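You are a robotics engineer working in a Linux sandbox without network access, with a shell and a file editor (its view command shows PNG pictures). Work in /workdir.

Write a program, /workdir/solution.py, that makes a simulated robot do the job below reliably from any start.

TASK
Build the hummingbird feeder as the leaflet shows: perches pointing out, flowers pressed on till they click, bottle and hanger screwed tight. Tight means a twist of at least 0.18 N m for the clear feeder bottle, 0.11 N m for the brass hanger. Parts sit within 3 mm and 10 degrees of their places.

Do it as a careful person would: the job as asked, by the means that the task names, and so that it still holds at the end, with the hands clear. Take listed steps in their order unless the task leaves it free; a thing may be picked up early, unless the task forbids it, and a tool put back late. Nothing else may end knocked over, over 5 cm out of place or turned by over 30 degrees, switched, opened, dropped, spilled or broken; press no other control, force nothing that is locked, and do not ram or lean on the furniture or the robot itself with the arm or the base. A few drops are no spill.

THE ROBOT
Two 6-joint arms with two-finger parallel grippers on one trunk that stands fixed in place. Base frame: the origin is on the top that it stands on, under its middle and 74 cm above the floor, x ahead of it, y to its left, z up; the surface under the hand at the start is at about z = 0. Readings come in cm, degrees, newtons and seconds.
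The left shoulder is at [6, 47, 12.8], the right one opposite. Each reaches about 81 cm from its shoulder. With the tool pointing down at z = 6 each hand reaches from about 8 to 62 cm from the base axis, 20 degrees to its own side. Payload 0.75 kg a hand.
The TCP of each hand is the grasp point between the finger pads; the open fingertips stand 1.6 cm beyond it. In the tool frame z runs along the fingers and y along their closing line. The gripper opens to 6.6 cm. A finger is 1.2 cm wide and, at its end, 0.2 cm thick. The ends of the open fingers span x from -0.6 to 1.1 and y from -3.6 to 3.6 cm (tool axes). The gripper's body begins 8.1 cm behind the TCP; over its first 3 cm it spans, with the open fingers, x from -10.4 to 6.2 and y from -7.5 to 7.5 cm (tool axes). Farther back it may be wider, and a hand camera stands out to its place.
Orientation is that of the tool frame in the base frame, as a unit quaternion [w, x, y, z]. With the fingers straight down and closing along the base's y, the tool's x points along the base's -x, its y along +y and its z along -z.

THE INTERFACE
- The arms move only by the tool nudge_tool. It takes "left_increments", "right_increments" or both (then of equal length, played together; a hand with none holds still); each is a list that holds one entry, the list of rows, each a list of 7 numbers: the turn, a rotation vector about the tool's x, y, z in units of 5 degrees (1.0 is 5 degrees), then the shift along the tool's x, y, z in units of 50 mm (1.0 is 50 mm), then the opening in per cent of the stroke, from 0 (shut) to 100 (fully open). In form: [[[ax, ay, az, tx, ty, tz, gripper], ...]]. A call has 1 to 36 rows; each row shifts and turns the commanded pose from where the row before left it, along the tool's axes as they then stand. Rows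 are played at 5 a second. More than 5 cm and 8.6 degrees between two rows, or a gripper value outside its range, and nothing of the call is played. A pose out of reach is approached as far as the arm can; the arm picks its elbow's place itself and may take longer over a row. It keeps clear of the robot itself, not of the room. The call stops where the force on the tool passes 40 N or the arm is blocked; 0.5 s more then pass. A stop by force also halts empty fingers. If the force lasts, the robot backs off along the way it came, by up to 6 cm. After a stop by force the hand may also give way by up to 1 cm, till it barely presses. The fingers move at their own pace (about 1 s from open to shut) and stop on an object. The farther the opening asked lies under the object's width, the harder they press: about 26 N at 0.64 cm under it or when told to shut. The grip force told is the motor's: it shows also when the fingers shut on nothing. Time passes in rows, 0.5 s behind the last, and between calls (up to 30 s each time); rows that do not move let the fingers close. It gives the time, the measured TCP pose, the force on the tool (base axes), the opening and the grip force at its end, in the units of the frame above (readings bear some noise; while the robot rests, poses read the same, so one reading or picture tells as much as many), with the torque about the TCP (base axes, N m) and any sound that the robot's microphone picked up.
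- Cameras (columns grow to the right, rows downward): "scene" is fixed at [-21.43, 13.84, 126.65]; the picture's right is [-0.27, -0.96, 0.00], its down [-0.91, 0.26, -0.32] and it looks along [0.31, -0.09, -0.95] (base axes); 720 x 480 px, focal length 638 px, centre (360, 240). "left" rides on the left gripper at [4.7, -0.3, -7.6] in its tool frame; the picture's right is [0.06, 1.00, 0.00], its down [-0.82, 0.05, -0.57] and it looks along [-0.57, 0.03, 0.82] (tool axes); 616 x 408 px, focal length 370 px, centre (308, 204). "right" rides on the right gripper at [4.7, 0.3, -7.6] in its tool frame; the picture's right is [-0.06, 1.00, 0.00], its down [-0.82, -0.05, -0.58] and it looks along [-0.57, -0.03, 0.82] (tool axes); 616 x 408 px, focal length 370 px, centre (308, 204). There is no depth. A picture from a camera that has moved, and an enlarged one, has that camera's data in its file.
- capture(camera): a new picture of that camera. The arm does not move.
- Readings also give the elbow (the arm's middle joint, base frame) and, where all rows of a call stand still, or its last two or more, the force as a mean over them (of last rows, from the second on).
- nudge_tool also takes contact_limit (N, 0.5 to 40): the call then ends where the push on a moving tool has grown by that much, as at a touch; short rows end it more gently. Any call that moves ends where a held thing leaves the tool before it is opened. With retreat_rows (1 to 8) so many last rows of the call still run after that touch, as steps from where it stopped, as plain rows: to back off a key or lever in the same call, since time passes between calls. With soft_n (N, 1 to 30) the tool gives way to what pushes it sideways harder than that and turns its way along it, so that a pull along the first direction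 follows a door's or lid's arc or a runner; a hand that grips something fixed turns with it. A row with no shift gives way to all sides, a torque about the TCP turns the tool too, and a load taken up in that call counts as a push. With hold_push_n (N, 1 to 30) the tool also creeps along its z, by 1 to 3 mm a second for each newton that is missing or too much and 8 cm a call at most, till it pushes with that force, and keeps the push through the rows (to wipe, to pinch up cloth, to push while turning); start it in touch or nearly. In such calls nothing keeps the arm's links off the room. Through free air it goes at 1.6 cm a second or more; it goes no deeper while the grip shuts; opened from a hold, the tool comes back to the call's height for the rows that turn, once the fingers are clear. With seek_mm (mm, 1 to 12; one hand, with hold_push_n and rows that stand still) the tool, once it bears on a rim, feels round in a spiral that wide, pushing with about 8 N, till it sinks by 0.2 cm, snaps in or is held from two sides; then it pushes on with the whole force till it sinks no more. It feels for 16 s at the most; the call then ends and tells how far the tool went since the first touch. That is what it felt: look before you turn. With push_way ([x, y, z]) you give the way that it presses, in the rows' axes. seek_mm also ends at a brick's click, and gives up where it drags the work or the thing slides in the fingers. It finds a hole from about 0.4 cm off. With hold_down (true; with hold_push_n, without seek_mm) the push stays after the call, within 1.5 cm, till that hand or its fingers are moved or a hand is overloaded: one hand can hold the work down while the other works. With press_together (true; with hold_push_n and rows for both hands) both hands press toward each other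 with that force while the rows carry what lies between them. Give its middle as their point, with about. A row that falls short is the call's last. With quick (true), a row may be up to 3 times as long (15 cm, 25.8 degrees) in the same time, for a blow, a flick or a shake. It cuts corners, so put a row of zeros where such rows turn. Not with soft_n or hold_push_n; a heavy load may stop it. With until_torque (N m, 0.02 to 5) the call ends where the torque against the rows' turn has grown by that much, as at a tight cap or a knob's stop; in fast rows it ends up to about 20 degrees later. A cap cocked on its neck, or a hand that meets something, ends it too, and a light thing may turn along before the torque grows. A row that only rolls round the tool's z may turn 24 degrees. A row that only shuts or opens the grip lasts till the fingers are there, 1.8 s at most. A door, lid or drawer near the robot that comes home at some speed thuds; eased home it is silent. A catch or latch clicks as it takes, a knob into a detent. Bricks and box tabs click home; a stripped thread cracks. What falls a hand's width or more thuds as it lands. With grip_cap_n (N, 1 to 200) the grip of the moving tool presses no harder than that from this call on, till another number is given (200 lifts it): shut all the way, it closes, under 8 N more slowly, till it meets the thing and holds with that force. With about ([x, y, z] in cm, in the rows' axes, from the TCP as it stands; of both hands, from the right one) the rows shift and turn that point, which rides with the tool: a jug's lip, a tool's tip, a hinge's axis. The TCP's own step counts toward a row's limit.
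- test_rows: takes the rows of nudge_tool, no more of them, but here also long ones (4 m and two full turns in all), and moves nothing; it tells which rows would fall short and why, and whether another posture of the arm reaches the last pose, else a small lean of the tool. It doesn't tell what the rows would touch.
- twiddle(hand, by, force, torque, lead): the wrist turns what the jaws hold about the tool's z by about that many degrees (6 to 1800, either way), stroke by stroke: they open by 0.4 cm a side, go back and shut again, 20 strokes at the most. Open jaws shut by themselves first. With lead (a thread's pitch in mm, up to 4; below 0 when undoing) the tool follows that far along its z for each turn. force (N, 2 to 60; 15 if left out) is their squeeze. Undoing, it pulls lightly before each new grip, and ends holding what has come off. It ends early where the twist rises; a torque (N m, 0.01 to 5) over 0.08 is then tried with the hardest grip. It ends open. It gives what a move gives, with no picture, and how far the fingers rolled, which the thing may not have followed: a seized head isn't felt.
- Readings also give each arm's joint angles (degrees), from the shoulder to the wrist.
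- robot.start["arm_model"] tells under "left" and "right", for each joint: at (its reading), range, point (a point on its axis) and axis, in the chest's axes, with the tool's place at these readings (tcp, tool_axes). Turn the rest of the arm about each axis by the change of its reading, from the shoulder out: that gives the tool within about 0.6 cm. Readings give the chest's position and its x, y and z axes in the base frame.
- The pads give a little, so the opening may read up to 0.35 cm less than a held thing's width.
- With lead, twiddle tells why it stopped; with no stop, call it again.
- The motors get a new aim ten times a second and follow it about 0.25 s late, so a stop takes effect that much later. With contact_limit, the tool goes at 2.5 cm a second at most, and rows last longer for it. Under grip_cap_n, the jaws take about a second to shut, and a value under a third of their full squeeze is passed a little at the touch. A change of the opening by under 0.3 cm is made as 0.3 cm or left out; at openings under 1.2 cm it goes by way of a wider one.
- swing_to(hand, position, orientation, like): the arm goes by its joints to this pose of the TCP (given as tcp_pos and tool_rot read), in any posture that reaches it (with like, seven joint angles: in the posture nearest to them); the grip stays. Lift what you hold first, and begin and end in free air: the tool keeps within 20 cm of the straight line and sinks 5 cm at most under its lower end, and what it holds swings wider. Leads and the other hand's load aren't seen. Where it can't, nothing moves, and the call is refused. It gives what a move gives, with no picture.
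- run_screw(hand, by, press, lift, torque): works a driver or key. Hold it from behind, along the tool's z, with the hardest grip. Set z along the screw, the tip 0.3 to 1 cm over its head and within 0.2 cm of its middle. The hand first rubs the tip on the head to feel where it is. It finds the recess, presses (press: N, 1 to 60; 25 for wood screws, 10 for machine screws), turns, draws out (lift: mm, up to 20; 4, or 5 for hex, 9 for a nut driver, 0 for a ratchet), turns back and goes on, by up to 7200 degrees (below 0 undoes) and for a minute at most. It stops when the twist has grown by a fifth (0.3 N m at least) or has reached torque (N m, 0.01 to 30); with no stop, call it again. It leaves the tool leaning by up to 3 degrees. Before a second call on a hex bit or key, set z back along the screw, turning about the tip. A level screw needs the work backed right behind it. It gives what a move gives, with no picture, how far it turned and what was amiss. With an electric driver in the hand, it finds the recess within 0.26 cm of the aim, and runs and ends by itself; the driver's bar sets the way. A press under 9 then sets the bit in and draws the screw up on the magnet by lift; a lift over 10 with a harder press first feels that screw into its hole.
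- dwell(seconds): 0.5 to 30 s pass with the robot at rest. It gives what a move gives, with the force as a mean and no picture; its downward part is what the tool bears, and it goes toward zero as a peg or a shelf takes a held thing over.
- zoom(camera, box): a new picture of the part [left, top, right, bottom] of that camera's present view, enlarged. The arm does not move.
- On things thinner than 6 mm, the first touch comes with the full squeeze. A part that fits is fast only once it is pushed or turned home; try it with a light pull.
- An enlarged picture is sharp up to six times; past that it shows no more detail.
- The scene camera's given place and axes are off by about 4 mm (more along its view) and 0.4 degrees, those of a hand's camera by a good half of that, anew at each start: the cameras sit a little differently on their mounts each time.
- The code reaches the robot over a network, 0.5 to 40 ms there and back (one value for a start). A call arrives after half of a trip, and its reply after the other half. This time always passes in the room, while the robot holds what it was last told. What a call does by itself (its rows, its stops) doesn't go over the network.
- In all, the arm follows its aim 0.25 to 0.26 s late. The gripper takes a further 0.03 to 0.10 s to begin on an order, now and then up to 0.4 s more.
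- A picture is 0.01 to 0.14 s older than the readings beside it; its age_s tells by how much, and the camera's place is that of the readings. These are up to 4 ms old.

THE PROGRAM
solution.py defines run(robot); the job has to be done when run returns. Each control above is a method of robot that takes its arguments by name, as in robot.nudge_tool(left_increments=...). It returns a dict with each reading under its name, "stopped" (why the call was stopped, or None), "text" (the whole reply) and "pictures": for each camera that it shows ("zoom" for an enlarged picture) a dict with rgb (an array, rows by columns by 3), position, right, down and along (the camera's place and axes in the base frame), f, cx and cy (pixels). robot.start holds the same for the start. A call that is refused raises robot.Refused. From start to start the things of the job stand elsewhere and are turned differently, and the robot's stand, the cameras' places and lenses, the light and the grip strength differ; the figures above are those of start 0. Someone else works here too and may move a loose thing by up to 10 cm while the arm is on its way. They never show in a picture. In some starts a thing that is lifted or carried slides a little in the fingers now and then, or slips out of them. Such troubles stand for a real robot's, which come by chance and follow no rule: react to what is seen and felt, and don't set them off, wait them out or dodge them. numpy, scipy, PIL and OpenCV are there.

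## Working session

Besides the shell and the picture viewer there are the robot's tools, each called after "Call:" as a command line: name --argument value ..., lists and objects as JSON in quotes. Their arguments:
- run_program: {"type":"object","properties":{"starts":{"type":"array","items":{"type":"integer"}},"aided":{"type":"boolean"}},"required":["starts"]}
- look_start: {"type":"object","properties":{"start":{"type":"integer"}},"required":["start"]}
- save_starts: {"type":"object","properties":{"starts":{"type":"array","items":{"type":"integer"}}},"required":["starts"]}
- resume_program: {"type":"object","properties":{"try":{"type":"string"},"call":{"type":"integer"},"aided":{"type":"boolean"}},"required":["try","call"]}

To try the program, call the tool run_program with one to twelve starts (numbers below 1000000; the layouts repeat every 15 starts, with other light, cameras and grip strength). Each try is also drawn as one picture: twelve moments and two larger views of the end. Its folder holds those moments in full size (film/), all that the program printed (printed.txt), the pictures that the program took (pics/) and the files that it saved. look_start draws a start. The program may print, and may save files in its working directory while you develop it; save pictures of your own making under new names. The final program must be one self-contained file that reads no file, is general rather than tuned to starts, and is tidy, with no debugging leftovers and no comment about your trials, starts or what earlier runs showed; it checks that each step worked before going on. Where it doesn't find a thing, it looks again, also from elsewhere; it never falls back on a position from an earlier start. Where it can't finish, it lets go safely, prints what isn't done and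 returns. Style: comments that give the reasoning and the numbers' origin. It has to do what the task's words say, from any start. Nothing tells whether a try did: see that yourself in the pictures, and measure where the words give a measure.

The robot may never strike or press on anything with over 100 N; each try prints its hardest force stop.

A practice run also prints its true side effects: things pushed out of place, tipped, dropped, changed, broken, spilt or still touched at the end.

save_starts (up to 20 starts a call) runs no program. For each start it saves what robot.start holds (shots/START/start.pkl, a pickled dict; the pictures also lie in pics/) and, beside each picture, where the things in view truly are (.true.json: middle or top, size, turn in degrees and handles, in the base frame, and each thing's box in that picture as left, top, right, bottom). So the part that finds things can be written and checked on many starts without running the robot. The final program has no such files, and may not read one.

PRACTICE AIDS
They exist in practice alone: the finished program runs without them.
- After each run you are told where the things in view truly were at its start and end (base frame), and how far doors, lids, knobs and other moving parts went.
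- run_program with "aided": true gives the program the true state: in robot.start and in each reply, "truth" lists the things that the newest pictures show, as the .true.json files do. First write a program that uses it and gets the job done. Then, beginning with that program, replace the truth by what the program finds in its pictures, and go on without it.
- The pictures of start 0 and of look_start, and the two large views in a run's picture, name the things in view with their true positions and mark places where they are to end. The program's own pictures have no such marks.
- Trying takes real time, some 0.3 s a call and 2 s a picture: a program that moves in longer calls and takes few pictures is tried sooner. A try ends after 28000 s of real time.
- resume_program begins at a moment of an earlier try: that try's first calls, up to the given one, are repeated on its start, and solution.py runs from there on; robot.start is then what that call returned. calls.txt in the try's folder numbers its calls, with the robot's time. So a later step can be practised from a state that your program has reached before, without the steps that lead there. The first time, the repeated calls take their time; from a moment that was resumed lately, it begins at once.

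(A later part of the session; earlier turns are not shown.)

```bash
cd /workdir; wc -l src/*.py; cat src/a_geom.py src/b_vision.py
```

```text
   83 src/a_geom.py
  257 src/b_vision.py
   93 src/c_parts.py
  219 src/d_arm.py
   25 src/e_calib.py
  136 src/f_room.py
  147 src/g_find.py
  379 src/h_hands.py
  335 src/i_job.py
 1674 total
from collections import namedtuple
from contextlib import suppress
from copy import copy
from itertools import product

import cv2
import numpy as np
from scipy.optimize import least_squares
from scipy.spatial import ConvexHull
from scipy.spatial.transform import Rotation

DEG = np.pi / 180
EX, EY, EZ = np.eye(3)


# ----------------------------------------------------------------------------
# Poses: 4 x 4 matrices, lengths in cm, angles in radians unless marked.
# ----------------------------------------------------------------------------

def rot(vector):
    return cv2.Rodrigues(np.asarray(vector, float))[0]


def rotvec(matrix):
    return Rotation.from_matrix(matrix).as_rotvec()


def pose(position=(0, 0, 0), axes=None):
    out = np.eye(4)
    out[:3, 3] = position
    if axes is not None:
        out[:3, :3] = axes
    return out


def upright(x, y, z=0.0, yaw=0.0):
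    return pose((x, y, z), rot((0, 0, yaw)))


def inv(frame):
    return pose(-frame[:3, :3].T @ frame[:3, 3], frame[:3, :3].T)


def apply(frame, points):
    return np.asarray(points) @ frame[:3, :3].T + frame[:3, 3]


def step(change):
    """The pose for a small change (shift, turn); offset() is its inverse."""
    return pose(change[:3], rot(change[3:]))


def offset(start, end):
    change = inv(start) @ end
    return np.r_[change[:3, 3], rotvec(change[:3, :3])]


def yaw_of(frame):
    return np.arctan2(frame[1, 0], frame[0, 0])


def flat(frame, height=0.0):
    return upright(*frame[:2, 3], height, yaw_of(frame))


def tilt_of(frame):
    return np.arccos(np.clip(frame[2, 2], -1, 1))


def wrap(angle, period=2 * np.pi):
    return (angle + period / 2) % period - period / 2


def heading(angle):
    return np.array([np.cos(angle), np.sin(angle), 0.0])


def norm(vector):
    return np.linalg.norm(vector, axis=-1)


def skew(v):
    return np.array([[0, -v[2], v[1]], [v[2], 0, -v[0]], [-v[1], v[0], 0]])


# ----------------------------------------------------------------------------
# Seeing: a part is a set of convex solids whose edges are fitted to a picture.
# ----------------------------------------------------------------------------

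NOTHING, RED, GREEN, YELLOW, DARK, WHITE, BRASS, HOLE, CLEAR, WOOD = range(10)


class Solid:
    """The convex hull of some points. With creases, its inner edges count too."""

    def __init__(self, points, colour, creases=False, edges=True):
        self.points, self.colour = np.asarray(points, float), colour
        hull = ConvexHull(self.points)
        _, first, face = np.unique(hull.equations.round(4) + 0.0, axis=0,
                                   return_index=True, return_inverse=True)
        self.planes, face = hull.equations[first], face.ravel()
        self.edges = np.array([
            [*np.delete(corners, k), face[i], face[j]]
            for i, corners in enumerate(hull.simplices) if edges
            for k, j in enumerate(hull.neighbors[i]) if j > i and face[i] != face[j]],
            int).reshape(-1, 4)
        normals = self.planes[self.edges[:, 2:], :3]
        self.sharp = creases & ((normals[:, 0] * normals[:, 1]).sum(1) < 0.5)
        self.middle = self.points.mean(0)
        self.radius = norm(self.points - self.middle).max()

    def moved(self, frame):
        out = copy(self)
        out.points, out.middle, out.planes = apply(frame, self.points), apply(frame, self.middle), self.planes @ inv(frame)
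        return out

    def entry(self, eye, rays):
        """At what multiple of each ray from the eye it enters the solid (inf: never)."""
        out = np.full(len(rays), np.inf)
        near = norm(np.cross(rays, self.middle - eye)) < self.radius * norm(rays)
        if near.any():
            slope = rays[near] @ self.planes[:, :3].T
            slope[slope == 0] = 1e-12
            reach = -(self.planes[:, :3] @ eye + self.planes[:, 3]) / slope
            enter = np.where(slope < 0, reach, 0).max(1)
            leave = np.where(slope > 0, reach, np.inf).min(1)
            out[near] = np.where(enter < leave, enter, np.inf)
        return out


def block(xs, ys, zs, frame=np.eye(4)):
    return apply(frame, [(x, y, z) for x in xs for y in ys for z in zs])


def lathe(profile, sides=24, frame=np.eye(4)):
    """The points of a turned shape, from its (radius, height) profile."""
    turn = np.arange(sides) * 2 * np.pi / sides
    return apply(frame, np.vstack([np.c_[r * np.cos(turn), r * np.sin(turn), np.full(sides, z)]
                                   for r, z in profile]))


def cast(bodies, rays):
    """Depth multiple and colour of what rays from the camera meet first among (solids, pose)."""
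    depth, colour = np.full(len(rays), np.inf), np.full(len(rays), NOTHING)
    for solids, frame in bodies:
        eye, local = inv(frame)[:3, 3], rays @ frame[:3, :3]
        for solid in solids:
            entry = solid.entry(eye, local)
            colour[entry < depth] = solid.colour
            depth = np.minimum(depth, entry)
    return depth, colour


def ramp(value, low, high):
    return np.clip((value - low) / (high - low), 0, 1)


def likeness(rgb, colour):
    """How much white-balanced pixels look like a colour, from 0 to 1.

    Ratios are used, so that shade matters little. After balancing, the wooden
    top has green / red = 0.83 and blue / red = 0.45; in deep shade 0.7 and 0.3.
    """
    r, g, b = np.moveaxis(rgb + 2.0, -1, 0)
    top = np.maximum(r, g)
    if colour == RED:  # a sheen makes it pink, but green and blue stay alike
        return ramp((r - g) / (np.abs(g - b) + 0.12 * r + 6), 0.9, 1.7) * ramp(r, 22, 36)
    if colour == GREEN:  # between the fingers it may be all but black
        return np.maximum(ramp(g / r, 0.88, 1.1) * ramp(g / b, 1.25, 1.6), 0.6 * ramp(top, 36, 22))
    if colour in (YELLOW, BRASS):
        return ramp(b / r, 0.3, 0.12) * ramp(g / r, 0.33, 0.48) * ramp(g / r, 1.1, 1.0) * ramp(r, 45, 75)
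    if colour == DARK:
        return ramp(top, 75, 45)
    if colour == WHITE:
        return ramp(b / top, 0.58, 0.72) * ramp(g / r, 0.75, 0.85) * ramp(top, 70, 110)
    return np.ones_like(r)


def told_camera(picture):
    axes = np.column_stack([picture["right"], picture["down"], picture["along"]])
    return pose(picture["position"], Rotation.from_matrix(axes).as_matrix())


class View:
    """A picture from a hand's camera, with its pinhole model and the arm's state."""

    def __init__(self, picture, arm):
        self.rgb = picture["rgb"].astype(np.float32) * np.float32(arm.gain)
        self.height, self.width = self.rgb.shape[:2]
        self.f, self.centre = picture["f"], np.array([picture["cx"], picture["cy"]]) - 0.5
        self.arm, self.likes = arm, {}
        self.joints = arm.inverse(told_camera(picture) @ inv(arm.told_mount))
        self.fingers = (fingers(arm.width), inv(arm.mount))
        self.load = [(MODEL[arm.load.kind], inv(arm.mount) @ arm.load.frame)] if arm.load else []
        self.free = np.ones((self.height, self.width), np.uint8)  # where fingers and load hide nothing
        for solids, frame in (self.fingers, *self.load):
            for solid in solids:
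                corners = np.clip(self.project(apply(frame, solid.points)), -2e4, 2e4)
                cv2.fillConvexPoly(self.free, cv2.convexHull(corners.astype(np.int32)), 0)
        self.free = cv2.erode(self.free, np.ones((15, 15), np.uint8))

    @property
    def camera(self):
        """Where the camera truly was, by the newest calibration."""
        return self.arm.forward(self.joints + self.arm.slip) @ self.arm.mount

    def like(self, colour):
        if colour not in self.likes:
            self.likes[colour] = likeness(cv2.blur(self.rgb, (3, 3)), colour)
        return self.likes[colour]

    def project(self, points):
        return self.centre + self.f * points[..., :2] / np.maximum(points[..., 2:], 1e-3)

    def rays(self, pixels):
        pixels = np.asarray(pixels, float)
        return np.concatenate([(pixels - self.centre) / self.f, np.ones_like(pixels[..., :1])], -1)

    def inside(self, pixels, margin=0):
        return ((pixels >= margin) & (pixels <= [self.width - 1 - margin, self.height - 1 - margin])).all(-1)

    def sample(self, pixels):
        flat = pixels.reshape(len(pixels), -1, 2).astype(np.float32)
        return cv2.remap(self.rgb, flat[..., 0], flat[..., 1], cv2.INTER_LINEAR,
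                         borderMode=cv2.BORDER_REPLICATE).reshape(*pixels.shape[:-1], 3)


class Outline:
    """Points on those edges of a posed part that a view ought to show."""

    def __init__(self, view, solids, frame, others=(), spacing=4.0):
        eye = inv(frame)[:3, 3]
        ends, sides, inner, colour, source = [], [], [], [], []
        for index, solid in enumerate(solids):
            facing = (solid.planes[:, :3] @ eye + solid.planes[:, 3] > 0)[solid.edges[:, 2:]]
            crease = facing.all(1) & solid.sharp
            shown = crease | (facing.sum(1) == 1)
            ends.append(solid.points[solid.edges[shown, :2]])
            inner.append(crease[shown])
            sides.append(np.tile(solid.middle, (shown.sum(), 1)))
            colour.append(np.full(shown.sum(), solid.colour))
            source.append(np.c_[np.full(shown.sum(), index), solid.edges[shown, :2]])
        ends, sides, inner, colour, source = map(np.concatenate, (ends, sides, inner, colour, source))
        seen = apply(frame, ends)
        run = np.diff(view.project(seen), axis=1)[:, 0]
        length = norm(run) * (seen[..., 2].min(1) > 1.0)
        count = np.minimum(np.ceil(length / spacing), 150).astype(int)
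        edge = np.repeat(np.arange(len(ends)), count)
        part = (np.arange(len(edge)) - (np.cumsum(count) - count)[edge] + 0.5) / count[edge]
        points = ends[edge, 0] + part[:, None] * (ends[edge, 1] - ends[edge, 0])
        seen = apply(frame, points)
        pixels = view.project(seen)
        normals = run[edge] @ np.array([[0.0, 1.0], [-1.0, 0.0]]) / length[edge, None]
        normals *= np.sign(((pixels - view.project(apply(frame, sides[edge]))) * normals).sum(1) + 1e-9)[:, None]

        # An edge counts if the rays just beside it get as far as it does, and
        # if it is more than a seam where one solid runs into its neighbour.
        keep = np.flatnonzero(view.inside(pixels, 3))
        bodies = [(solids, frame), *others]
        depth, behind = cast(bodies, view.rays(pixels[keep] + 0.6 * normals[keep]))
        gap = depth - seen[keep, 2]
        differs = np.where(behind == WHITE, YELLOW, behind) != colour[edge[keep]]  # a flower's heart is flush
        good = np.where(inner[edge[keep]], gap > -0.12, gap > np.where(differs, -0.12, 0.25))
        if others:
            for side in (-2.5, 2.5):
                depth = cast(others, view.rays(pixels[keep] + side * normals[keep]))[0]
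                good &= depth > seen[keep, 2]
        keep, edge = keep[good], edge[keep[good]]
        self.points, self.pixels, self.normals = points[keep], pixels[keep], normals[keep]
        self.colour, self.faint = colour[edge], inner[edge] | ~differs[good]
        self.weight = np.minimum(length[edge] / count[edge] / spacing, 1) * np.where(self.faint, 0.35, 1)
        self.source, self.part = source[edge], part[keep]

    def match(self, view, reach):
        """How far along its normal (px) the picture shows each point's edge, and how surely."""
        if not len(self.points):
            return np.zeros(0), np.zeros(0)
        half, pad = int(2 * reach), 5  # in steps of half a pixel
        along = np.arange(-half - pad, half + pad + 1) / 2
        line = self.pixels[:, None] + along[:, None] * self.normals[:, None]
        beside = self.normals[:, None, ::-1] * (1, -1)
        rgb = (view.sample(line - beside) + view.sample(line) + view.sample(line + beside)) / 3
        slope = norm(rgb[:, 2:] - rgb[:, :-2])[:, pad - 2:2 - pad]
        peak = (slope[:, 1:-1] >= slope[:, :-2]) & (slope[:, 1:-1] > slope[:, 2:])
        before, after = rgb[:, pad - 4:-pad - 4], rgb[:, pad + 4:4 - pad]
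        score = np.zeros(peak.shape)
        for colour in np.unique(self.colour):
            rows = self.colour == colour
            within, beyond = likeness(before[rows], colour), likeness(after[rows], colour)
            if colour == HOLE:  # mostly dark, but the table may shine through
                contrast = (after[rows].max(-1) + 5) / (before[rows].max(-1) + 5)
                border = ramp(contrast, 1.15, 1.5) + 0.6 * ramp(contrast, 0.6, 0.4)
            else:
                border = np.where(self.faint[rows, None] | (colour in (CLEAR, WOOD)), beyond, ramp(within - beyond, 0.1, 0.6))
            score[rows] = within * border
        strength = slope[:, 1:-1] / (slope[:, 1:-1] + 6 + 0.04 * (before + after).max(-1))
        score *= peak * strength * view.inside(line[:, pad:-pad], 1)
        best = (score * np.exp(-0.5 * (along[pad:-pad] / (0.8 * reach)) ** 2)).argmax(1)
        rows = np.arange(len(best))
        a, b, c = (slope[rows, best + k] for k in range(3))
        shift = along[pad + best] + 0.25 * np.clip((a - c) / np.minimum(a - 2 * b + c, -1e-6), -1, 1)
        return shift, ramp(score[rows, best], 0.12, 0.45)

    def jacobian(self, view, frame):
        """Pixels along the normals for a small change of the part's pose, in its own axes."""
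        seen = apply(frame, self.points)
        pull = np.c_[self.normals, -(self.normals * seen[:, :2]).sum(1) / seen[:, 2]]
        pull = (pull * view.f / seen[:, 2:]) @ frame[:3, :3]
        return np.c_[pull, np.cross(self.points, pull)]


class Fit:
    """A part's pose in a view: starts at a guess that is good to the given spread.

    The spread is six deviations, in the part's own axes.
    quality is the share of its strong edges that the picture shows in place.
    """

    # Neighbouring edge points err together, so each counts as one of 1.5 px.
    NOISE = 1.5

    def __init__(self, view, solids, guess, spread, others=(), reaches=(12, 8, 5, 3, 2.5)):
        prior = np.diag(spread ** -2.0)
        self.frame, self.quality = guess, 0.0
        for reach in reaches:
            outline = Outline(view, solids, self.frame, others, 4.0 if reach < 6 else 6.0)
            if outline.weight.sum() < 4:
                return
            shift, sure = outline.match(view, reach)
            jacobian, drift = outline.jacobian(view, self.frame), offset(guess, self.frame)
            change = np.zeros(6)
            for scale in np.array([1, 0.6, 0.4, 0.28, 0.22, 0.22]) * reach:
                miss = shift - jacobian @ change
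                weight = outline.weight * sure / (1 + (miss / scale) ** 2) ** 2 / self.NOISE ** 2
                info = jacobian.T @ (weight[:, None] * jacobian) + prior
                change = np.linalg.solve(info, jacobian.T @ (weight * shift) - prior @ drift)
            self.frame = self.frame @ step(change)
        strong = outline.weight * np.where(outline.faint, 0.3, 1)
        self.quality = (strong * sure * (np.abs(shift - jacobian @ change) < 1.2)).sum() / strong.sum()
        self.covariance = np.linalg.inv(info)
```

```bash
cd /workdir; cat src/c_parts.py src/d_arm.py
```

```text
# ----------------------------------------------------------------------------
# The parts. Sizes were measured in enlarged pictures; each origin is on the
# part's own axis, at its underside.
# ----------------------------------------------------------------------------

FIFTH = 72 * DEG
DECK_Z, NECK_Z = 2.2, 4.0                  # the base's flat top, and its neck's
PEG_R, PEG_Z, TAB_Z = 7.3, 2.2, 0.78       # square pegs, on tabs round the rim
NIPPLE_R, NIPPLE_Z = 4.6, 3.2
STUD_Z, LID_Z = 14.2, 11.1                 # on the bottle
RIDGE_Z = 1.8                              # of the gasket's rest
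LEAN = 30 * DEG                            # of the leaflet, an A3 sheet on a stand


def spot(radius, z, frame=np.eye(4), sides=16):
    """A hole, seen as a dark disc on the face that it opens into."""
    return Solid(lathe([(radius, z), (radius, z + 0.01)], sides, frame), HOLE)


def make_base():
    solids = [Solid(lathe([(5.7, 0.05), (6.2, 0.49), (6.2, 1.97), (5.98, DECK_Z)], 72), RED),
              Solid(lathe([(1.11, DECK_Z), (1.11, 3.6), (0.76, NECK_Z)]), RED),
              spot(0.74, NECK_Z, sides=24)]
    for k in range(5):
        ray = upright(0, 0, 0, k * FIFTH)
        nipple = ray @ pose((NIPPLE_R, 0, 0))
        solids += [Solid(block((5.9, 8.28), (-0.88, 0.88), (0.06, TAB_Z - 0.02), ray), RED),
                   Solid(block((PEG_R - 0.35, PEG_R + 0.35), (-0.35, 0.35), (TAB_Z - 0.02, PEG_Z), ray), RED, True),
                   Solid(lathe([(0.345, DECK_Z), (0.345, 3.0), (0.16, NIPPLE_Z)], 12, nipple), RED),
                   spot(0.148, NIPPLE_Z, nipple, 12)]
    return solids


def make_perch():
    """The stem runs along x, from the square sleeve to the bar."""
    bar = [(0.355 * np.cos(a), end * (1.77 + 0.355 * np.sin(a))) for end in (-1, 1) for a in (0, 0.5, 1, 1.4)]
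    return [Solid(block((-0.785, 0.785), (-0.785, 0.785), (0, 1.56)), GREEN, True),
            Solid(block((-0.39, 0.39), (-0.39, 0.39), (1.56, 1.57)), HOLE),
            Solid(block((0.78, 3.12), (-0.335, 0.335), (0.07, 0.54)), GREEN),
            Solid(lathe(bar, 12, pose((3.12, 0, 0.39), rot((np.pi / 2, 0, 0)))), GREEN)]


def make_flower():
    """One petal lies along x."""
    petal = [(0.573 * np.cos(a), 1.45 + 0.23 * np.sin(a)) for a in (-0.9, -0.35, 0.1, 0.5, 1)]
    return [Solid(lathe([(0.95, 0), (0.95, 1.35)]), YELLOW),
            Solid(lathe([(0.6, 1.35), (0.6, 1.53)], 10), WHITE, edges=False), spot(0.143, 1.53, sides=12),
            *(Solid(lathe(petal, 16, pose(0.806 * heading(k * FIFTH))), YELLOW) for k in range(5))]


def make_hanger():
    """The ring stands in the x-z plane."""
    tube = lathe([(0.22, 0)], 6, pose((1.124, 0, 0)))
    cuts = [apply(pose((0, 0, 2.85), rot((0, k * 30 * DEG, 0))), tube) for k in range(13)]
    return [Solid(lathe([(1.22, 0), (1.22, 1.44), (0.3, 1.8)]), BRASS),
            *(Solid(np.vstack(cuts[k:k + 2]), BRASS) for k in range(12))]


def make_gasket():
    sector = [(1.2, 0), (1.9, 0), (1.2, 0.39), (1.9, 0.39)]
    cuts = [np.array([(*(r * heading(k * 15 * DEG))[:2], z) for r, z in sector]) for k in range(25)]
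    return [Solid(np.vstack(cuts[k:k + 2]), DARK) for k in range(24)]


def make_rest():
    """The gasket lies across this wooden block's ridge, which runs along x."""
    return [Solid(block((-3, 3), (-3, 3), (0, 0.8)), WOOD),
            Solid(block((-2.8, 2.8), (-0.5, 0.5), (0.8, RIDGE_Z)), CLEAR, True)]


def make_bottle():
    return [Solid(lathe([(2.07, 0), (2.07, 1.42)], 32), RED),
            Solid(lathe([(2.07, 1.42), (2.8, 3.2), (2.8, 10.2), (2.5, 10.55)], 48), CLEAR),
            Solid(lathe([(2.5, 10.55), (2.5, 11.04), (2.38, LID_Z)], 48), RED),
            Solid(lathe([(0.39, LID_Z), (0.39, 14.04), (0.23, STUD_Z)], 16), RED)]


def make_cup():
    return [Solid(lathe([(2.44, 0), (2.69, 0.21), (2.69, 2.0)], 48), RED),
            spot(2.4, 1.995, sides=48), spot(0.45, 2.0, sides=20)]


MODEL = dict(base=make_base(), perch=make_perch(), flower=make_flower(), gasket=make_gasket(),
             bottle=make_bottle(), cup=make_cup(), hanger=make_hanger(), rest=make_rest())


def fingers(width):
    """The fingers in the tool's axes, as far as they hide things from the hand's camera."""
    cuts = [((-0.14, 0.83), (0, 0.25), 1.62), ((-2.6, 2.5), (0.67, 2.33), -5)]
    return [Solid(points * (1, side, 1) + (0, side * width / 2, 0), DARK, edges=False) for side in (-1, 1)
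            for points in (np.vstack([block(xs, ys, [z]) for xs, ys, z in cuts]), block((-2, 2), (0.9, 7), (-7, -3.6)))]


# ----------------------------------------------------------------------------
# An arm: its kinematics, and moves that make up for its soft, sticky joints.
# ----------------------------------------------------------------------------

DOWN = np.diag([-1.0, 1.0, -1.0])
STROKE = 6.6
STIFFNESS = np.array([65, 400, 320, 16, 56, 7])     # N m / rad, from pressing on the table
SCATTER = np.array([0.07, 0.14, 0.2, 0.1, 0.15, 0.12]) * DEG  # of a joint that repeats a move


def hand_pose(position, yaw, pitch=0.0):
    """Fingers down, camera looking toward yaw; a pitch leans the hand that way too."""
    return pose(position, rot((0, 0, yaw)) @ DOWN @ rot((0, pitch, 0)))


def raised(frame, height):
    return pose((0, 0, height)) @ frame


def backed(tool, distance):
    return tool @ pose((0, 0, -distance))


def unit_pose(position, quaternion):
    return pose(position, Rotation.from_quat(np.roll(quaternion, -1)).as_matrix())


class Arm:
    """Poses are true ones: the readings, put right by the calibration (slip, mount)."""

    def __init__(self, robot, side):
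        self.robot, self.side = robot, side
        model, chest = robot.start["arm_model"][side], robot.start["chest position"]
        self.shoulder, elbow, wrist = np.array(model["point"])[[1, 3, 5]] + chest
        tcp = np.add(model["tcp"], chest)
        self.upper, self.fore, self.length = norm(np.diff([self.shoulder, elbow, wrist, tcp], axis=0))
        ahead = heading(np.arctan2(*(wrist - self.shoulder)[1::-1])) @ (elbow - self.shoulder)
        self.kink = np.arcsin(ahead / self.upper) - model["at"][1] * DEG
        self.range = np.delete(model["range"], 2, axis=0).T * DEG
        # The camera's place on the tool as the robot states it, to one more digit.
        self.sign = np.sign(self.shoulder[1])
        self.told_mount = pose((4.7, -0.28 * self.sign, -7.585),
                               rot((0, 0, (90 - 3.43 * self.sign) * DEG)) @ rot((-35.1 * DEG, 0, 0)))
        self.slip, self.mount, self.gain = np.zeros(6), self.told_mount, np.ones(3)

        # A joint stops short of its command by a sag plus a friction band on the
        # side it came from. Both start at typical values and are learnt (Kalman).
        self.lag = np.array([[0, -0.75, 0, 0, 0, 0], [0.12, 0.7, 0.38, 0.17, 0.2, 0.2]]).T * DEG
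        self.lag_spread = np.tile(np.diag([0.5, 0.08]) ** 2 * DEG ** 2, (6, 1, 1))
        self.way, self.opening, self.push = np.zeros(6), STROKE, 0.0
        self.load = self.taken = None  # the held part, and its pose in the tool when it was taken
        self.clicked = False
        self.read(robot.start)
        self.aim, self.goal = self.forward(self.joints + self.lag[:, 0]), self.hand

    def links(self, joints):
        """The elbow's place and the tool's pose."""
        waist, upper, fore = rot((0, 0, -joints[0])), joints[1] + self.kink, joints[1] + joints[2]
        elbow = self.shoulder + self.upper * waist @ (np.sin(upper), 0, np.cos(upper))
        forearm = waist @ rot((0, fore, 0))
        axes = forearm @ rot((0, 0, -joints[3])) @ rot((0, joints[4], 0)) @ rot((0, 0, -joints[5]))
        return elbow, pose(elbow + self.fore * forearm[:, 2] + self.length * axes[:, 2], axes)

    def forward(self, joints):
        return self.links(joints)[1]

    def inverse(self, tool):
        """The joints for a pose, elbow up; past its reach the arm comes out straight."""
        span = tool[:3, 3] - self.length * tool[:3, 2] - self.shoulder
        bearing, slope = np.arctan2(span[1], span[0]), np.arctan2(norm(span[:2]), span[2])
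        upper, fore = (np.arccos(np.clip((span @ span + a * a - b * b) / (2 * a * norm(span)), -1, 1))
                       for a, b in ((self.upper, self.fore), (self.fore, self.upper)))
        wrist = (rot((0, 0, bearing)) @ rot((0, slope + fore, 0))).T @ tool[:3, :3]
        return np.array([-bearing, slope - upper - self.kink, upper + fore + self.kink,
                         -np.arctan2(wrist[1, 2], wrist[0, 2]), np.arccos(np.clip(wrist[2, 2], -1, 1)),
                         -np.arctan2(wrist[2, 1], -wrist[2, 0])])

    def read(self, reply):
        self.reply, key = reply, self.side + "_"
        self.joints = self.inverse(unit_pose(reply[key + "tcp_pos"], reply[key + "tool_rot"]))
        self.width = reply[key + "gripper_width"]
        self.clicked |= "snap" in reply["text"]

    @property
    def hand(self):
        return self.forward(self.joints + self.slip)

    def look(self):
        view = View(self.robot.capture(camera=self.side)["pictures"][self.side], self)
        self.joints = view.joints
        return view

    def split(self, tool):
        """Position, lean and yaw; the yaw is unwound so that the wrist's roll stays in range."""
        axis = np.cross(-EZ, tool[:3, 2])
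        lean = axis / max(norm(axis), 1e-9) * np.arccos(np.clip(-tool[2, 2], -1, 1))
        joints = self.inverse(tool)
        yaw, near = yaw_of(rot(-lean) @ tool[:3, :3] @ DOWN), joints[5] - joints[0]
        return np.r_[tool[:3, 3], lean[:2], near + wrap(yaw - near)]

    def path(self, stops, pace):
        """Poses along straight lines through the stops, at most pace cm or 2 * pace degrees apart."""
        marks = np.array([self.split(stop) for stop in stops])
        legs = np.diff(marks, axis=0)
        cost = np.maximum(norm(legs[:, :3]), (norm(legs[:, 3:5]) + np.abs(legs[:, 5])) / DEG / 2) / pace
        ends = np.r_[0, np.cumsum(cost + 1e-9)]
        # The first and last rows are short, so that the soft joints don't swing.
        rows = int(np.ceil(ends[-1] + 1.3))
        size = np.minimum(np.minimum(np.arange(1, rows + 1) / 2, np.arange(rows, 0, -1) / 2.5), 1)
        along = np.cumsum(size) / size.sum() * ends[-1]
        return [pose(mark[:3], rot((*mark[3:5], 0)) @ rot((0, 0, mark[5])) @ DOWN)
                for mark in np.column_stack([np.interp(along, ends, column) for column in marks.T])]

    def play(self, aims, **options):
        """Commands these poses of the reading, a row each. False if the robot ended it early."""
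        rows, before = [], self.aim
        for aim in aims:
            change = offset(before, aim)
            limit = 23.5 if norm(change[:5]) < 1e-7 else 8.5  # a pure roll may be longer
            parts = int(max(norm(change[:3]) / 4.9, norm(change[3:]) / (limit * DEG))) + 1
            for k in range(parts):
                shift = rot(change[3:] * k / parts).T @ change[:3]
                rows.append([*(change[3:] / parts / (5 * DEG)).tolist(), *(shift / parts / 5).tolist(),
                             100 * self.opening / STROKE])
            before = aim
        self.aim = before
        for first in range(0, len(rows), 36):
            self.read(self.robot.nudge_tool(**{self.side + "_increments": [rows[first:first + 36]]}, **options))
            if self.reply["stopped"] or "out of reach" in self.reply["text"]:
                self.anchor()
                return False
        return True

    def anchor(self):
        """After a stop the robot's command starts anew from about where the tool is."""
        self.aim, self.goal, self.way, self.push = self.forward(self.joints), self.hand, np.zeros(6), 0.0
        self.lag_spread[:, 0, 0] += (0.4 * DEG) ** 2

    def yielding(self, joints):
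        """How far the joints' springs give for each newton that the tool pushes down."""
        height = self.forward(joints)[2, 3]
        lever = np.array([self.forward(joints + 1e-4 * axis)[2, 3] - height for axis in np.eye(6)]) / 1e-4
        return -lever / 100 / STIFFNESS

    def go(self, *stops, pace=3.5, **options):
        """Moves through free air, and learns from where the joints come to rest."""
        start = at = self.joints
        command, aims, travel = self.inverse(self.aim), [], np.zeros(6)
        for tool in self.path([self.hand, *stops], pace):
            wanted = self.inverse(tool) - self.slip
            # Turning a joint round costs more accuracy than a tiny step gains.
            moves = ((wanted - at) * self.way > 0) | (np.abs(wanted - at) > 0.25 * self.lag[:, 1])
            way = np.where(moves, np.sign(wanted - at), self.way)
            travel = np.where(way == self.way, travel, 0) + moves * np.abs(wanted - at)
            at, self.way = np.where(moves, wanted, at), way
            command = np.where(moves, at + self.lag[:, 0] + way * self.lag[:, 1], command)
            aims.append(self.forward(command))
        self.goal, self.push = stops[-1], 0.0
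        if not self.play(aims, **options):
            return False
        self.lag_spread[:, 0, 0] += (0.03 * DEG) ** 2 + (0.006 * norm((at - start)[:3])) ** 2
        for j in np.flatnonzero(travel > 0.2 * self.lag[:, 1]):
            seen, spread = np.array([1, self.way[j]]), self.lag_spread[j]
            gain = spread @ seen / (seen @ spread @ seen + SCATTER[j] ** 2)
            self.lag[j] += gain * (command[j] - self.joints[j] - seen @ self.lag[j])
            spread -= np.outer(gain, seen @ spread)
        return True

    def lean(self, push, *stops, pace=0.3, **options):
        """A move in touch: on from the last goal through the stops, then a straight push (N).

        The joints keep their present friction allowance, so that no jolt arises.
        """
        give = self.yielding(self.joints)
        lead = self.inverse(self.aim) - self.inverse(self.goal) - self.push * give
        joints = [self.inverse(tool) for tool in self.path([self.goal, *stops], pace)] if stops else []
        forces = [self.push] * len(joints)
        if push != self.push or not stops:
            forces += [*np.linspace(self.push, push, int(abs(push - self.push) / 4) + 2)[1:], push, push]
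        self.goal, self.push = (self.goal, *stops)[-1], push
        joints += [self.inverse(self.goal)] * (len(forces) - len(joints))
        return self.play([self.forward(q + lead + force * give) for q, force in zip(joints, forces)], **options)

    def approach(self, target, tolerance=0.07, tries=4):
        """Comes down on a pose with a run-up in every joint, so that friction acts one way.

        What it misses by (cm, the height counted half) corrects the next try.
        """
        wanted = self.inverse(target) - self.slip
        run = self.inverse(raised(target, 1)) - self.slip - wanted
        way = np.where(np.abs(run) < 0.15 * DEG, 1, -np.sign(run))
        run = -way * np.maximum(np.abs(run), 2 * self.lag[:, 1] + 0.1 * DEG)
        for attempt in range(tries):
            command = wanted + self.lag[:, 0] + way * self.lag[:, 1]
            self.goal, self.way, self.push = target, way, 0.0
            if not self.play([self.forward(command + share * run) for share in (1.6, 1.6, 1, 0.5, 0.15, 0)]):
                return False
            self.lag[:, 0] += (wanted - self.joints) * (0.9 if attempt == 0 else 0.6)
            if norm((self.hand[:3, 3] - target[:3, 3]) * (1, 1, 0.5)) < tolerance:
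                break
        return True

    def roll(self, angle, pace=20 * DEG, **options):
        """Turns the last joint alone; a positive angle tightens a right-hand thread."""
        rows = int(np.ceil(abs(angle) / pace))
        self.goal = self.goal @ upright(0, 0, 0, angle)
        return self.play([self.aim @ upright(0, 0, 0, angle * (k + 1) / rows) for k in range(rows)], **options)

    def relax(self):
        """Stops pushing, and stays where the hand is."""
        start, end = self.inverse(self.aim), self.joints + self.lag[:, 0]
        self.goal, self.way, self.push = self.hand, np.zeros(6), 0.0
        self.play([self.forward(start + share * (end - start)) for share in (0.5, 1)])

    def grip(self, opening):
        self.opening = opening
        self.play([self.aim])
```

```bash
cd /workdir; cat src/e_calib.py src/f_room.py src/g_find.py
```

```text
def calibrate(sightings, base):
    """Finds each arm's joint offsets and camera mount from fits of the standing base.

    sightings are (arm, joints, fit). The spreads are the robot's stated errors.
    Returns the base's pose and each sighting's misfit, in standard deviations.
    """
    arms = list({arm.side: arm for arm, _, _ in sightings}.values())
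    spread = np.r_[10, 10, 1, np.tile(np.r_[np.full(6, 3 * DEG), np.full(3, 0.23), np.full(3, 0.3 * DEG)], len(arms))]
    # Even a perfect fit is only as good as the arm repeats: 0.3 mm and 0.1 degree.
    floor = np.diag(np.r_[np.full(3, 0.03), np.full(3, 0.1 * DEG)] ** 2)
    weights = [np.linalg.cholesky(np.linalg.inv(fit.covariance + floor)).T for _, _, fit in sightings]

    def misfits(values):
        frame = base @ upright(values[0], values[1], 0, values[2])
        for arm, own in zip(arms, values[3:].reshape(-1, 12)):
            arm.slip, arm.mount = own[:6].copy(), arm.told_mount @ step(own[6:])
        return frame, np.array([weight @ offset(fit.frame, inv(arm.forward(joints + arm.slip) @ arm.mount) @ frame)
                                for weight, (arm, joints, fit) in zip(weights, sightings)])

    found = least_squares(lambda x: np.r_[misfits(x * spread)[1].ravel(), x], np.zeros(len(spread)),
                          loss="soft_l1", f_scale=2.5, max_nfev=40)
    frame, left = misfits(found.x * spread)
    return frame, norm(left)


# ----------------------------------------------------------------------------
# The room: what stands where, and ways for a hand through it.
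# ----------------------------------------------------------------------------

class Trouble(Exception):
    """A step did not go as planned."""


def ring_of(radius, post):
    return [(*(radius * heading(k * FIFTH))[:2], *post) for k in range(5)]


# Upright posts (x, y, radius, top) that enclose each thing, in its own axes.
POSTS = {kind: np.array(posts, float) for kind, posts in dict(
    base=[(0, 0, 6.2, DECK_Z), (0, 0, 1.15, NECK_Z), *ring_of(PEG_R, (1.3, TAB_Z)),
          *ring_of(PEG_R, (0.5, PEG_Z)), *ring_of(NIPPLE_R, (0.4, NIPPLE_Z))],
    perch=[(0, 0, 1.1, 1.6), (1.9, 0, 0.6, 0.6), *((3.14, y, 0.55, 0.75) for y in (-1.7, -0.85, 0, 0.85, 1.7))],
    flower=[(0, 0, 1.4, 1.6)], gasket=[(0, 0, 1.9, 0.4)], cup=[(0, 0, 2.7, 2)],
    rest=[(0, 0, 4.3, 0.8), *((x, 0, 1.3, RIDGE_Z) for x in (-2.3, 2.3))],
    bottle=[(0, 0, 2.8, LID_Z), (0, 0, 0.8, STUD_Z)], hanger=[(0, 0, 1.35, 4.2)]).items()}
# The robot's own mast (foot, clamp) and the feet and turrets of its arms.
FIXED = np.array([(0, 0, 5, 4), (0, 0, 4.5, 10), *((6, y, *post) for y in (47, -47) for post in ((10.3, 2), (6, 17)))])
POLE = np.array([(0, 0, 8), (-17, 0, 60)])
# The robot won't let a hand into these bands round them (x, y, radius, middle, half height; mapped with test_rows).
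BARRED = np.array([(0, 0, 6.2, 2.5, 3), (0, 0, 4.5, 8, 2.5), (6, 47, 11.6, 6.65, 1.8), (6, -47, 11.6, 6.65, 1.8)])


def posts_of(kind, frame):
    return np.insert(apply(frame, POSTS[kind][:, [0, 1, 3]]), 2, POSTS[kind][:, 2], axis=1)


def radius_of(kind):
    return (norm(POSTS[kind][:, :2]) + POSTS[kind][:, 2]).max()


def beyond(out, up):
    """The distance from a cylinder, given that from its side and that from its end."""
    return np.where((out > 0) & (up > 0), np.hypot(out, up), np.maximum(out, up))


def filled(xs, ys, zs):
    return block(*(np.linspace(low, high, int((high - low) / 2.2) + 2) for low, high in (xs, ys, zs)))


# The gripper's rail, the mount behind it, the camera and the wrist, in the tool's axes.
BODY = np.vstack([filled((-2.7, 2.7), (-7.5, 7.5), (-11, -8.1)), filled((-10.4, -2.7), (-3, 3), (-15, -10.5)),
                  filled((2.7, 6.2), (-2.5, 2.5), (-10, -7.5)), filled((-3, 3), (-3, 3), (-22, -13))])


def hand_points(opening, load=None):
    """Points on a hand and on what it holds, each with the room (cm) that it asks for."""
    points = [np.c_[BODY, np.full(len(BODY), 0.9)]]
    for back in (0, 0.8, 1.8, 3, 4.5, 6):  # the fingers grow wider and thicker from the tip
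        ys = opening / 2 + np.array([0.1 * back, 0.25 + 0.32 * back])
        finger = block(np.linspace(-0.14 - 0.37 * back, 0.81 + 0.25 * back, 3), np.r_[ys, -ys], [1.62 - back])
        points.append(np.c_[finger, np.full(len(finger), 0.15 + 0.08 * back)])
    for x, y, radius, top in POSTS[load.kind] if load else ():
        held = lathe([(radius, z) for z in np.linspace(0, top, int(top / 3) + 2)], 8, load.frame @ pose((x, y, 0)))
        points.append(np.c_[held, np.zeros(len(held))])
    return np.vstack(points)


class Thing:
    """Its frame is in the room when loose, on the base when built in, in the tool when held."""

    def __init__(self, kind, frame):
        self.kind, self.frame, self.fast, self.tries = kind, frame, False, 0


class Room:
    def __init__(self):
        self.base = self.leaflet = self.rest = None
        self.loose, self.built = [], []

    def posts(self, without=None, base=None):
        """The posts of all things but one; with base, as if the feeder stood at that pose."""
        base = self.base.frame if base is None else base
        placed = [(self.base, base), *((thing, base @ thing.frame) for thing in self.built),
                  *((thing, thing.frame) for thing in (self.rest, *self.loose) if thing)]
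        return np.vstack([FIXED, *(posts_of(thing.kind, frame) for thing, frame in placed if thing is not without)])

    def gaps(self, points, posts):
        """How far each point is from the nearest post, the mast's pole or the leaflet."""
        gap = beyond(norm(points[:, None, :2] - posts[:, :2]) - posts[:, 2], points[:, 2:] - posts[:, 3]).min(1)
        along = (POLE[1] - POLE[0]) / norm(POLE[1] - POLE[0])
        gap = np.minimum(gap, norm(np.cross(points - POLE[0], along)) - 2.3)
        if self.leaflet is not None:
            x, y, z = apply(inv(self.leaflet), points).T
            faces = [(z - 1) * np.sin(LEAN) - x * np.cos(LEAN), -x, np.abs(y) - 22, z - 26.5, x - 19.3]
            gap = np.minimum(gap, np.max(faces, axis=0) - 0.7)  # its place is known less well
        return gap

    def clearance(self, arm, tool, points, posts):
        """The room to spare (cm) for a hand at this pose; far below 0 if its arm can't take it."""
        joints = arm.inverse(tool) - arm.slip
        elbow = arm.links(joints)[0]
        # A nearly straight arm is weak, and an elbow that leans far back may meet a wall.
        if (((joints < arm.range[0] + 3 * DEG) | (joints > arm.range[1] - 3 * DEG)).any() or joints[2] < 24 * DEG
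                or abs(elbow[1]) > abs(arm.shoulder[1]) + 10 or elbow[0] < arm.shoulder[0] - 16):
            return -10.0
        placed, told = (apply(frame, points[:, :3]) for frame in (tool, arm.forward(joints)))
        barred = beyond(norm(told[:, None, :2] - BARRED[:, :2]) - BARRED[:, 2], np.abs(told[:, 2:] - BARRED[:, 3]) - BARRED[:, 4])
        barred[points[:, 3] == 0] = np.inf  # the robot knows nothing of a load
        table = np.where(points[:, 3] < 0.5, np.inf, placed[:, 2])  # only fingertips and loads go down to it
        return (np.min([self.gaps(placed, posts), barred.min(1), table], axis=0) - points[:, 3]).min()

    def route(self, arm, goal):
        """The stops of the lowest, plainest way to a pose that keeps 1.2 cm to spare, or None."""
        points, posts, start = hand_points(max(arm.opening, arm.width), arm.load), self.posts(), arm.hand
        spare = [self.clearance(arm, tool, points, posts) for tool in (start, goal)]
        if spare[1] < 0:
            return None

        def need(tool):
            """Less room will do near an end that has less itself."""
            return min(1.2, *(least - 0.2 + max(0, norm(end[:3, 3] - tool[:3, 3]) - 3) * max(0.25, -least / 3)
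                              for least, end in zip(spare, (start, goal))))

        def free(stops):
            tools = arm.path([start, *stops], 2.0)
            return all(self.clearance(arm, tool, points, posts) > need(tool) for tool in tools[::-3] + tools)

        for via in (None, (22, 24), (20, 10), (30, 36), (14, 20), (24, 0)):
            for height in (0, 9, 13, 17, 21, 26, 31):
                above = [raised(end, max(0, height - end[2, 3])) for end in (start, goal)]
                if via is None:
                    ways = [above]
                else:
                    middle = [pose((via[0], arm.sign * via[1], max(height, 9)), end[:3, :3]) for end in (start, goal)]
                    ways = [middle, [above[0], *middle, above[1]], [above[0], *middle], [*middle, above[1]]]
                for way in ways:
                    if free([*way, goal]):
                        return [*way, goal]
        return None


# ----------------------------------------------------------------------------
# Finding: pictures are laid out as a plan of the table and searched for shapes.
# ----------------------------------------------------------------------------

SCALE, CORNER, EXTENT = 4, np.array([-25.0, -55.0]), (340, 440)  # px a cm, cm, px

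Look = namedtuple("Look", "count colour height period stencils fits")

# For each part: how many there are, the colour and the height that it shows from
# above, the turn after which it looks the same again (0: it is round), and at how
# many turns within that its shape is tried, and then its edges.
LOOKS = dict(base=Look(1, RED, 1.5, FIFTH, 9, 1), perch=Look(5, GREEN, 0.7, 2 * np.pi, 24, 1),
             flower=Look(5, YELLOW, 1.4, FIFTH, 1, 3), gasket=Look(1, DARK, 0.3, 0, 1, 1),
             bottle=Look(1, RED, 11, 0, 1, 1), cup=Look(1, RED, 1.4, 0, 1, 1),
             hanger=Look(1, BRASS, 1.2, np.pi, 1, 6), rest=Look(1, CLEAR, 0.8, np.pi, 1, 12))
PARTS = ("perch", "flower", "gasket", "bottle", "cup", "hanger")
RIVALS = dict(flower="hanger", hanger="flower")  # alike in colour and size: the better fit wins


def balance(views):
    """Sets one camera's gain so that the wooden top, which fills most views, has its usual colour."""
    rgb = np.vstack([view.rgb[:view.height // 2].reshape(-1, 3)[::23] for view in views]) + 1
    r, g, b = rgb.T
    wood = rgb[(r > 50) & (g > 0.68 * r) & (g < r) & (b < 0.72 * g) & (b > 0.3 * g)]
    gain = np.float32([190, 158, 86] / np.median(wood, axis=0) if len(wood) > 1000 else np.ones(3))
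    views[0].arm.gain = views[0].arm.gain * gain
    for view in views:
        view.rgb *= gain


def stencil(kind, yaw):
    """Weights on the plan that sum a part's own colour, and weights for a band round it."""
    colour, size = LOOKS[kind].colour, int(radius_of(kind) * SCALE) + 5
    top = np.zeros((2 * size + 1,) * 2, np.uint8)
    for solid in sorted(MODEL[kind], key=lambda solid: solid.points[:, 2].max()):
        if solid.colour in (colour, WHITE):
            corners = (apply(upright(0, 0, 0, yaw), solid.points)[:, :2] * SCALE + size) * 16
            cv2.fillConvexPoly(top, cv2.convexHull(corners.astype(np.int32)), int(solid.colour == colour), shift=4)
    band = cv2.dilate(top, cv2.getStructuringElement(cv2.MORPH_ELLIPSE, (9, 9))) - top
    return np.float32(top / top.sum()), np.float32(band / band.sum())


def layer(views, colour, height):
    """How much each place on the plan, at this height, shows a colour."""
    total, weight = np.zeros((2, *EXTENT[::-1]), np.float32)
    grid = np.array([[1 / SCALE, 0, CORNER[0]], [0, 1 / SCALE, CORNER[1]], [0, 0, height], [0, 0, 1]])
    for view in views:
        warp = np.array([[view.f, 0, view.centre[0]], [0, view.f, view.centre[1]], [0, 0, 1]]) @ inv(view.camera)[:3] @ grid
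        depth = warp[2, 0] * np.arange(EXTENT[0]) + warp[2, 1] * np.arange(EXTENT[1])[:, None] + warp[2, 2]
        like, free = (cv2.warpPerspective(np.float32(image), warp, EXTENT, flags=cv2.INTER_LINEAR | cv2.WARP_INVERSE_MAP)
                      for image in (view.like(colour), view.free))
        free *= (depth > 4) * (depth < 70) * (30 / np.maximum(depth, 15)) ** 2  # near views count more
        total, weight = total + like * free, weight + free
    return total / np.maximum(weight, 1e-6)


def candidates(views, kind, foot=0.0):
    """Poses at which the views show something like this part, the likeliest first."""
    _, colour, height, period, turns, _ = LOOKS[kind]
    like, white = layer(views, colour, foot + height), layer(views, WHITE, foot + height)
    scores = []
    for yaw in np.arange(turns) * period / turns:
        own, band = stencil(kind, yaw)
        # White paper all round marks a drawing on the leaflet.
        scores.append(cv2.filter2D(like, -1, own - 0.7 * band) - cv2.filter2D(white, -1, 0.7 * band))
    best, turn = np.max(scores, axis=0), np.argmax(scores, axis=0)
    found = []
    while best.max() > 0.22 and len(found) < 9:
        row, column = np.unravel_index(best.argmax(), best.shape)
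        found.append(upright(*(CORNER + np.array([column, row]) / SCALE), foot, turn[row, column] * period / turns))
        cv2.circle(best, (int(column), int(row)), int(len(own) / 2 - 3), 0, -1)
    return found


def shown(view, kind, frame):
    """The share of a part that lies in a view and is not behind the fingers."""
    points = apply(inv(view.camera) @ frame, np.vstack([solid.points[::5] for solid in MODEL[kind]]))
    pixels = view.project(points)
    columns, rows = pixels[view.inside(pixels, 2) & (points[:, 2] > 2)].astype(int).T
    return view.free[rows, columns].sum() / len(points)


def locate(view, kind, frame, spread, others=(), turns=1, reaches=(12, 8, 5, 3, 2.5), shape=None):
    """Fits a part near a pose in the room (spread in cm and degrees); the fit's .place is its pose there."""
    eye, spread = inv(view.camera), np.array(spread) * [1, 1, 1, DEG, DEG, DEG]
    others = [view.fingers, *view.load, *((MODEL[name], eye @ place) for name, place in others)]
    guesses = [frame @ upright(0, 0, 0, (k - turns // 2) * LOOKS[kind].period / turns) for k in range(turns)]
    fit = max((Fit(view, shape or MODEL[kind], eye @ guess, spread, others, reaches) for guess in guesses),
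              key=lambda fit: fit.quality)
    fit.place = view.camera @ fit.frame
    return fit


def confirm(views, kind, frame, others=()):
    """The fit of a part near a pose in the first of the three nearest views that shows it, or None."""
    good = sorted((view for view in views if shown(view, kind, frame) > 0.8),
                  key=lambda view: norm(view.camera[:3, 3] - frame[:3, 3]))
    for view in good[:3]:
        fit = locate(view, kind, frame, (0.7, 0.7, 0.1, 0.3, 0.3, 15), others, LOOKS[kind].fits, (16, 10, 6, 3, 2.5))
        if fit.quality > 0.5:
            return fit
    return None


def find(views, kind):
    """The poses of the parts of a kind that stand upright in the views, the surest first."""
    found = []
    for foot in (RIDGE_Z, 0) if kind == "gasket" else (0,):  # on its rest, or else fallen off it
        fits = [] if found else filter(None, (confirm(views, kind, frame) for frame in candidates(views, kind, foot)))
        for fit in sorted(fits, key=lambda fit: -fit.quality):
            if all(norm(fit.place[:2, 3] - other[:2, 3]) > 1.5 for other in found):
                rival = kind in RIVALS and confirm(views, RIVALS[kind], flat(fit.place))
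                found += [] if rival and rival.quality > fit.quality else [flat(fit.place, foot)]
    return found


def find_leaflet(views):
    """The pose of the leaflet's lower edge, x into the page: white within its rim, no white below."""
    def on_page(across, up):
        return [(v * np.sin(LEAN), u, 0.8 + v * np.cos(LEAN)) for u in across for v in up]

    row = np.linspace(-20, 20, 11)
    column = np.linspace(2, 14, 6)
    points = np.array([*on_page(row, [0.8, 3]), *on_page([-20.2, 20.2], column),
                       *on_page([-22, 22], column), *((x, u, 0) for u in row for x in (-0.8, -3))])
    sign = np.repeat([1, -1], len(points) // 2)
    centre, best = np.array([18.0, 0, 0]), 0
    for size, counts in (((2, 3, 6 * DEG), (21, 12, 30)), ((0.7, 1, 2 * DEG), (3, 3, 3)), ((0.25, 0.35, 0.7 * DEG), (3, 3, 3))):
        trials = centre + block(*(np.arange(-n, n + 1) * s for s, n in zip(size, counts)))
        trials = trials[np.cos(trials[:, 2]) * np.sign(trials[:, 0] - 15) > 0.8]  # it faces the work
        cos, sin = np.cos(trials[:, 2:]), np.sin(trials[:, 2:])
        placed = np.stack([trials[:, :1] + cos * points[:, 0] - sin * points[:, 1],
                           trials[:, 1:2] + sin * points[:, 0] + cos * points[:, 1], points[:, 2] + 0 * cos], -1)
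        total, weight = np.zeros((2, *placed.shape[:2]))
        for view in views:
            seen = apply(inv(view.camera), placed)
            pixels = view.project(seen)
            within = view.inside(pixels) & (seen[..., 2] > 5)
            columns, rows = pixels[within].astype(int).T
            weight[within] += view.free[rows, columns]
            total[within] += view.free[rows, columns] * view.like(WHITE)[rows, columns]
        white = total / (weight + 0.3)
        scores = (white * sign).sum(1) / (sign > 0).sum()
        centre, best = trials[scores.argmax()], scores.max()
    return upright(*centre[:2], 0, centre[2]) if best > 0.25 else None
```

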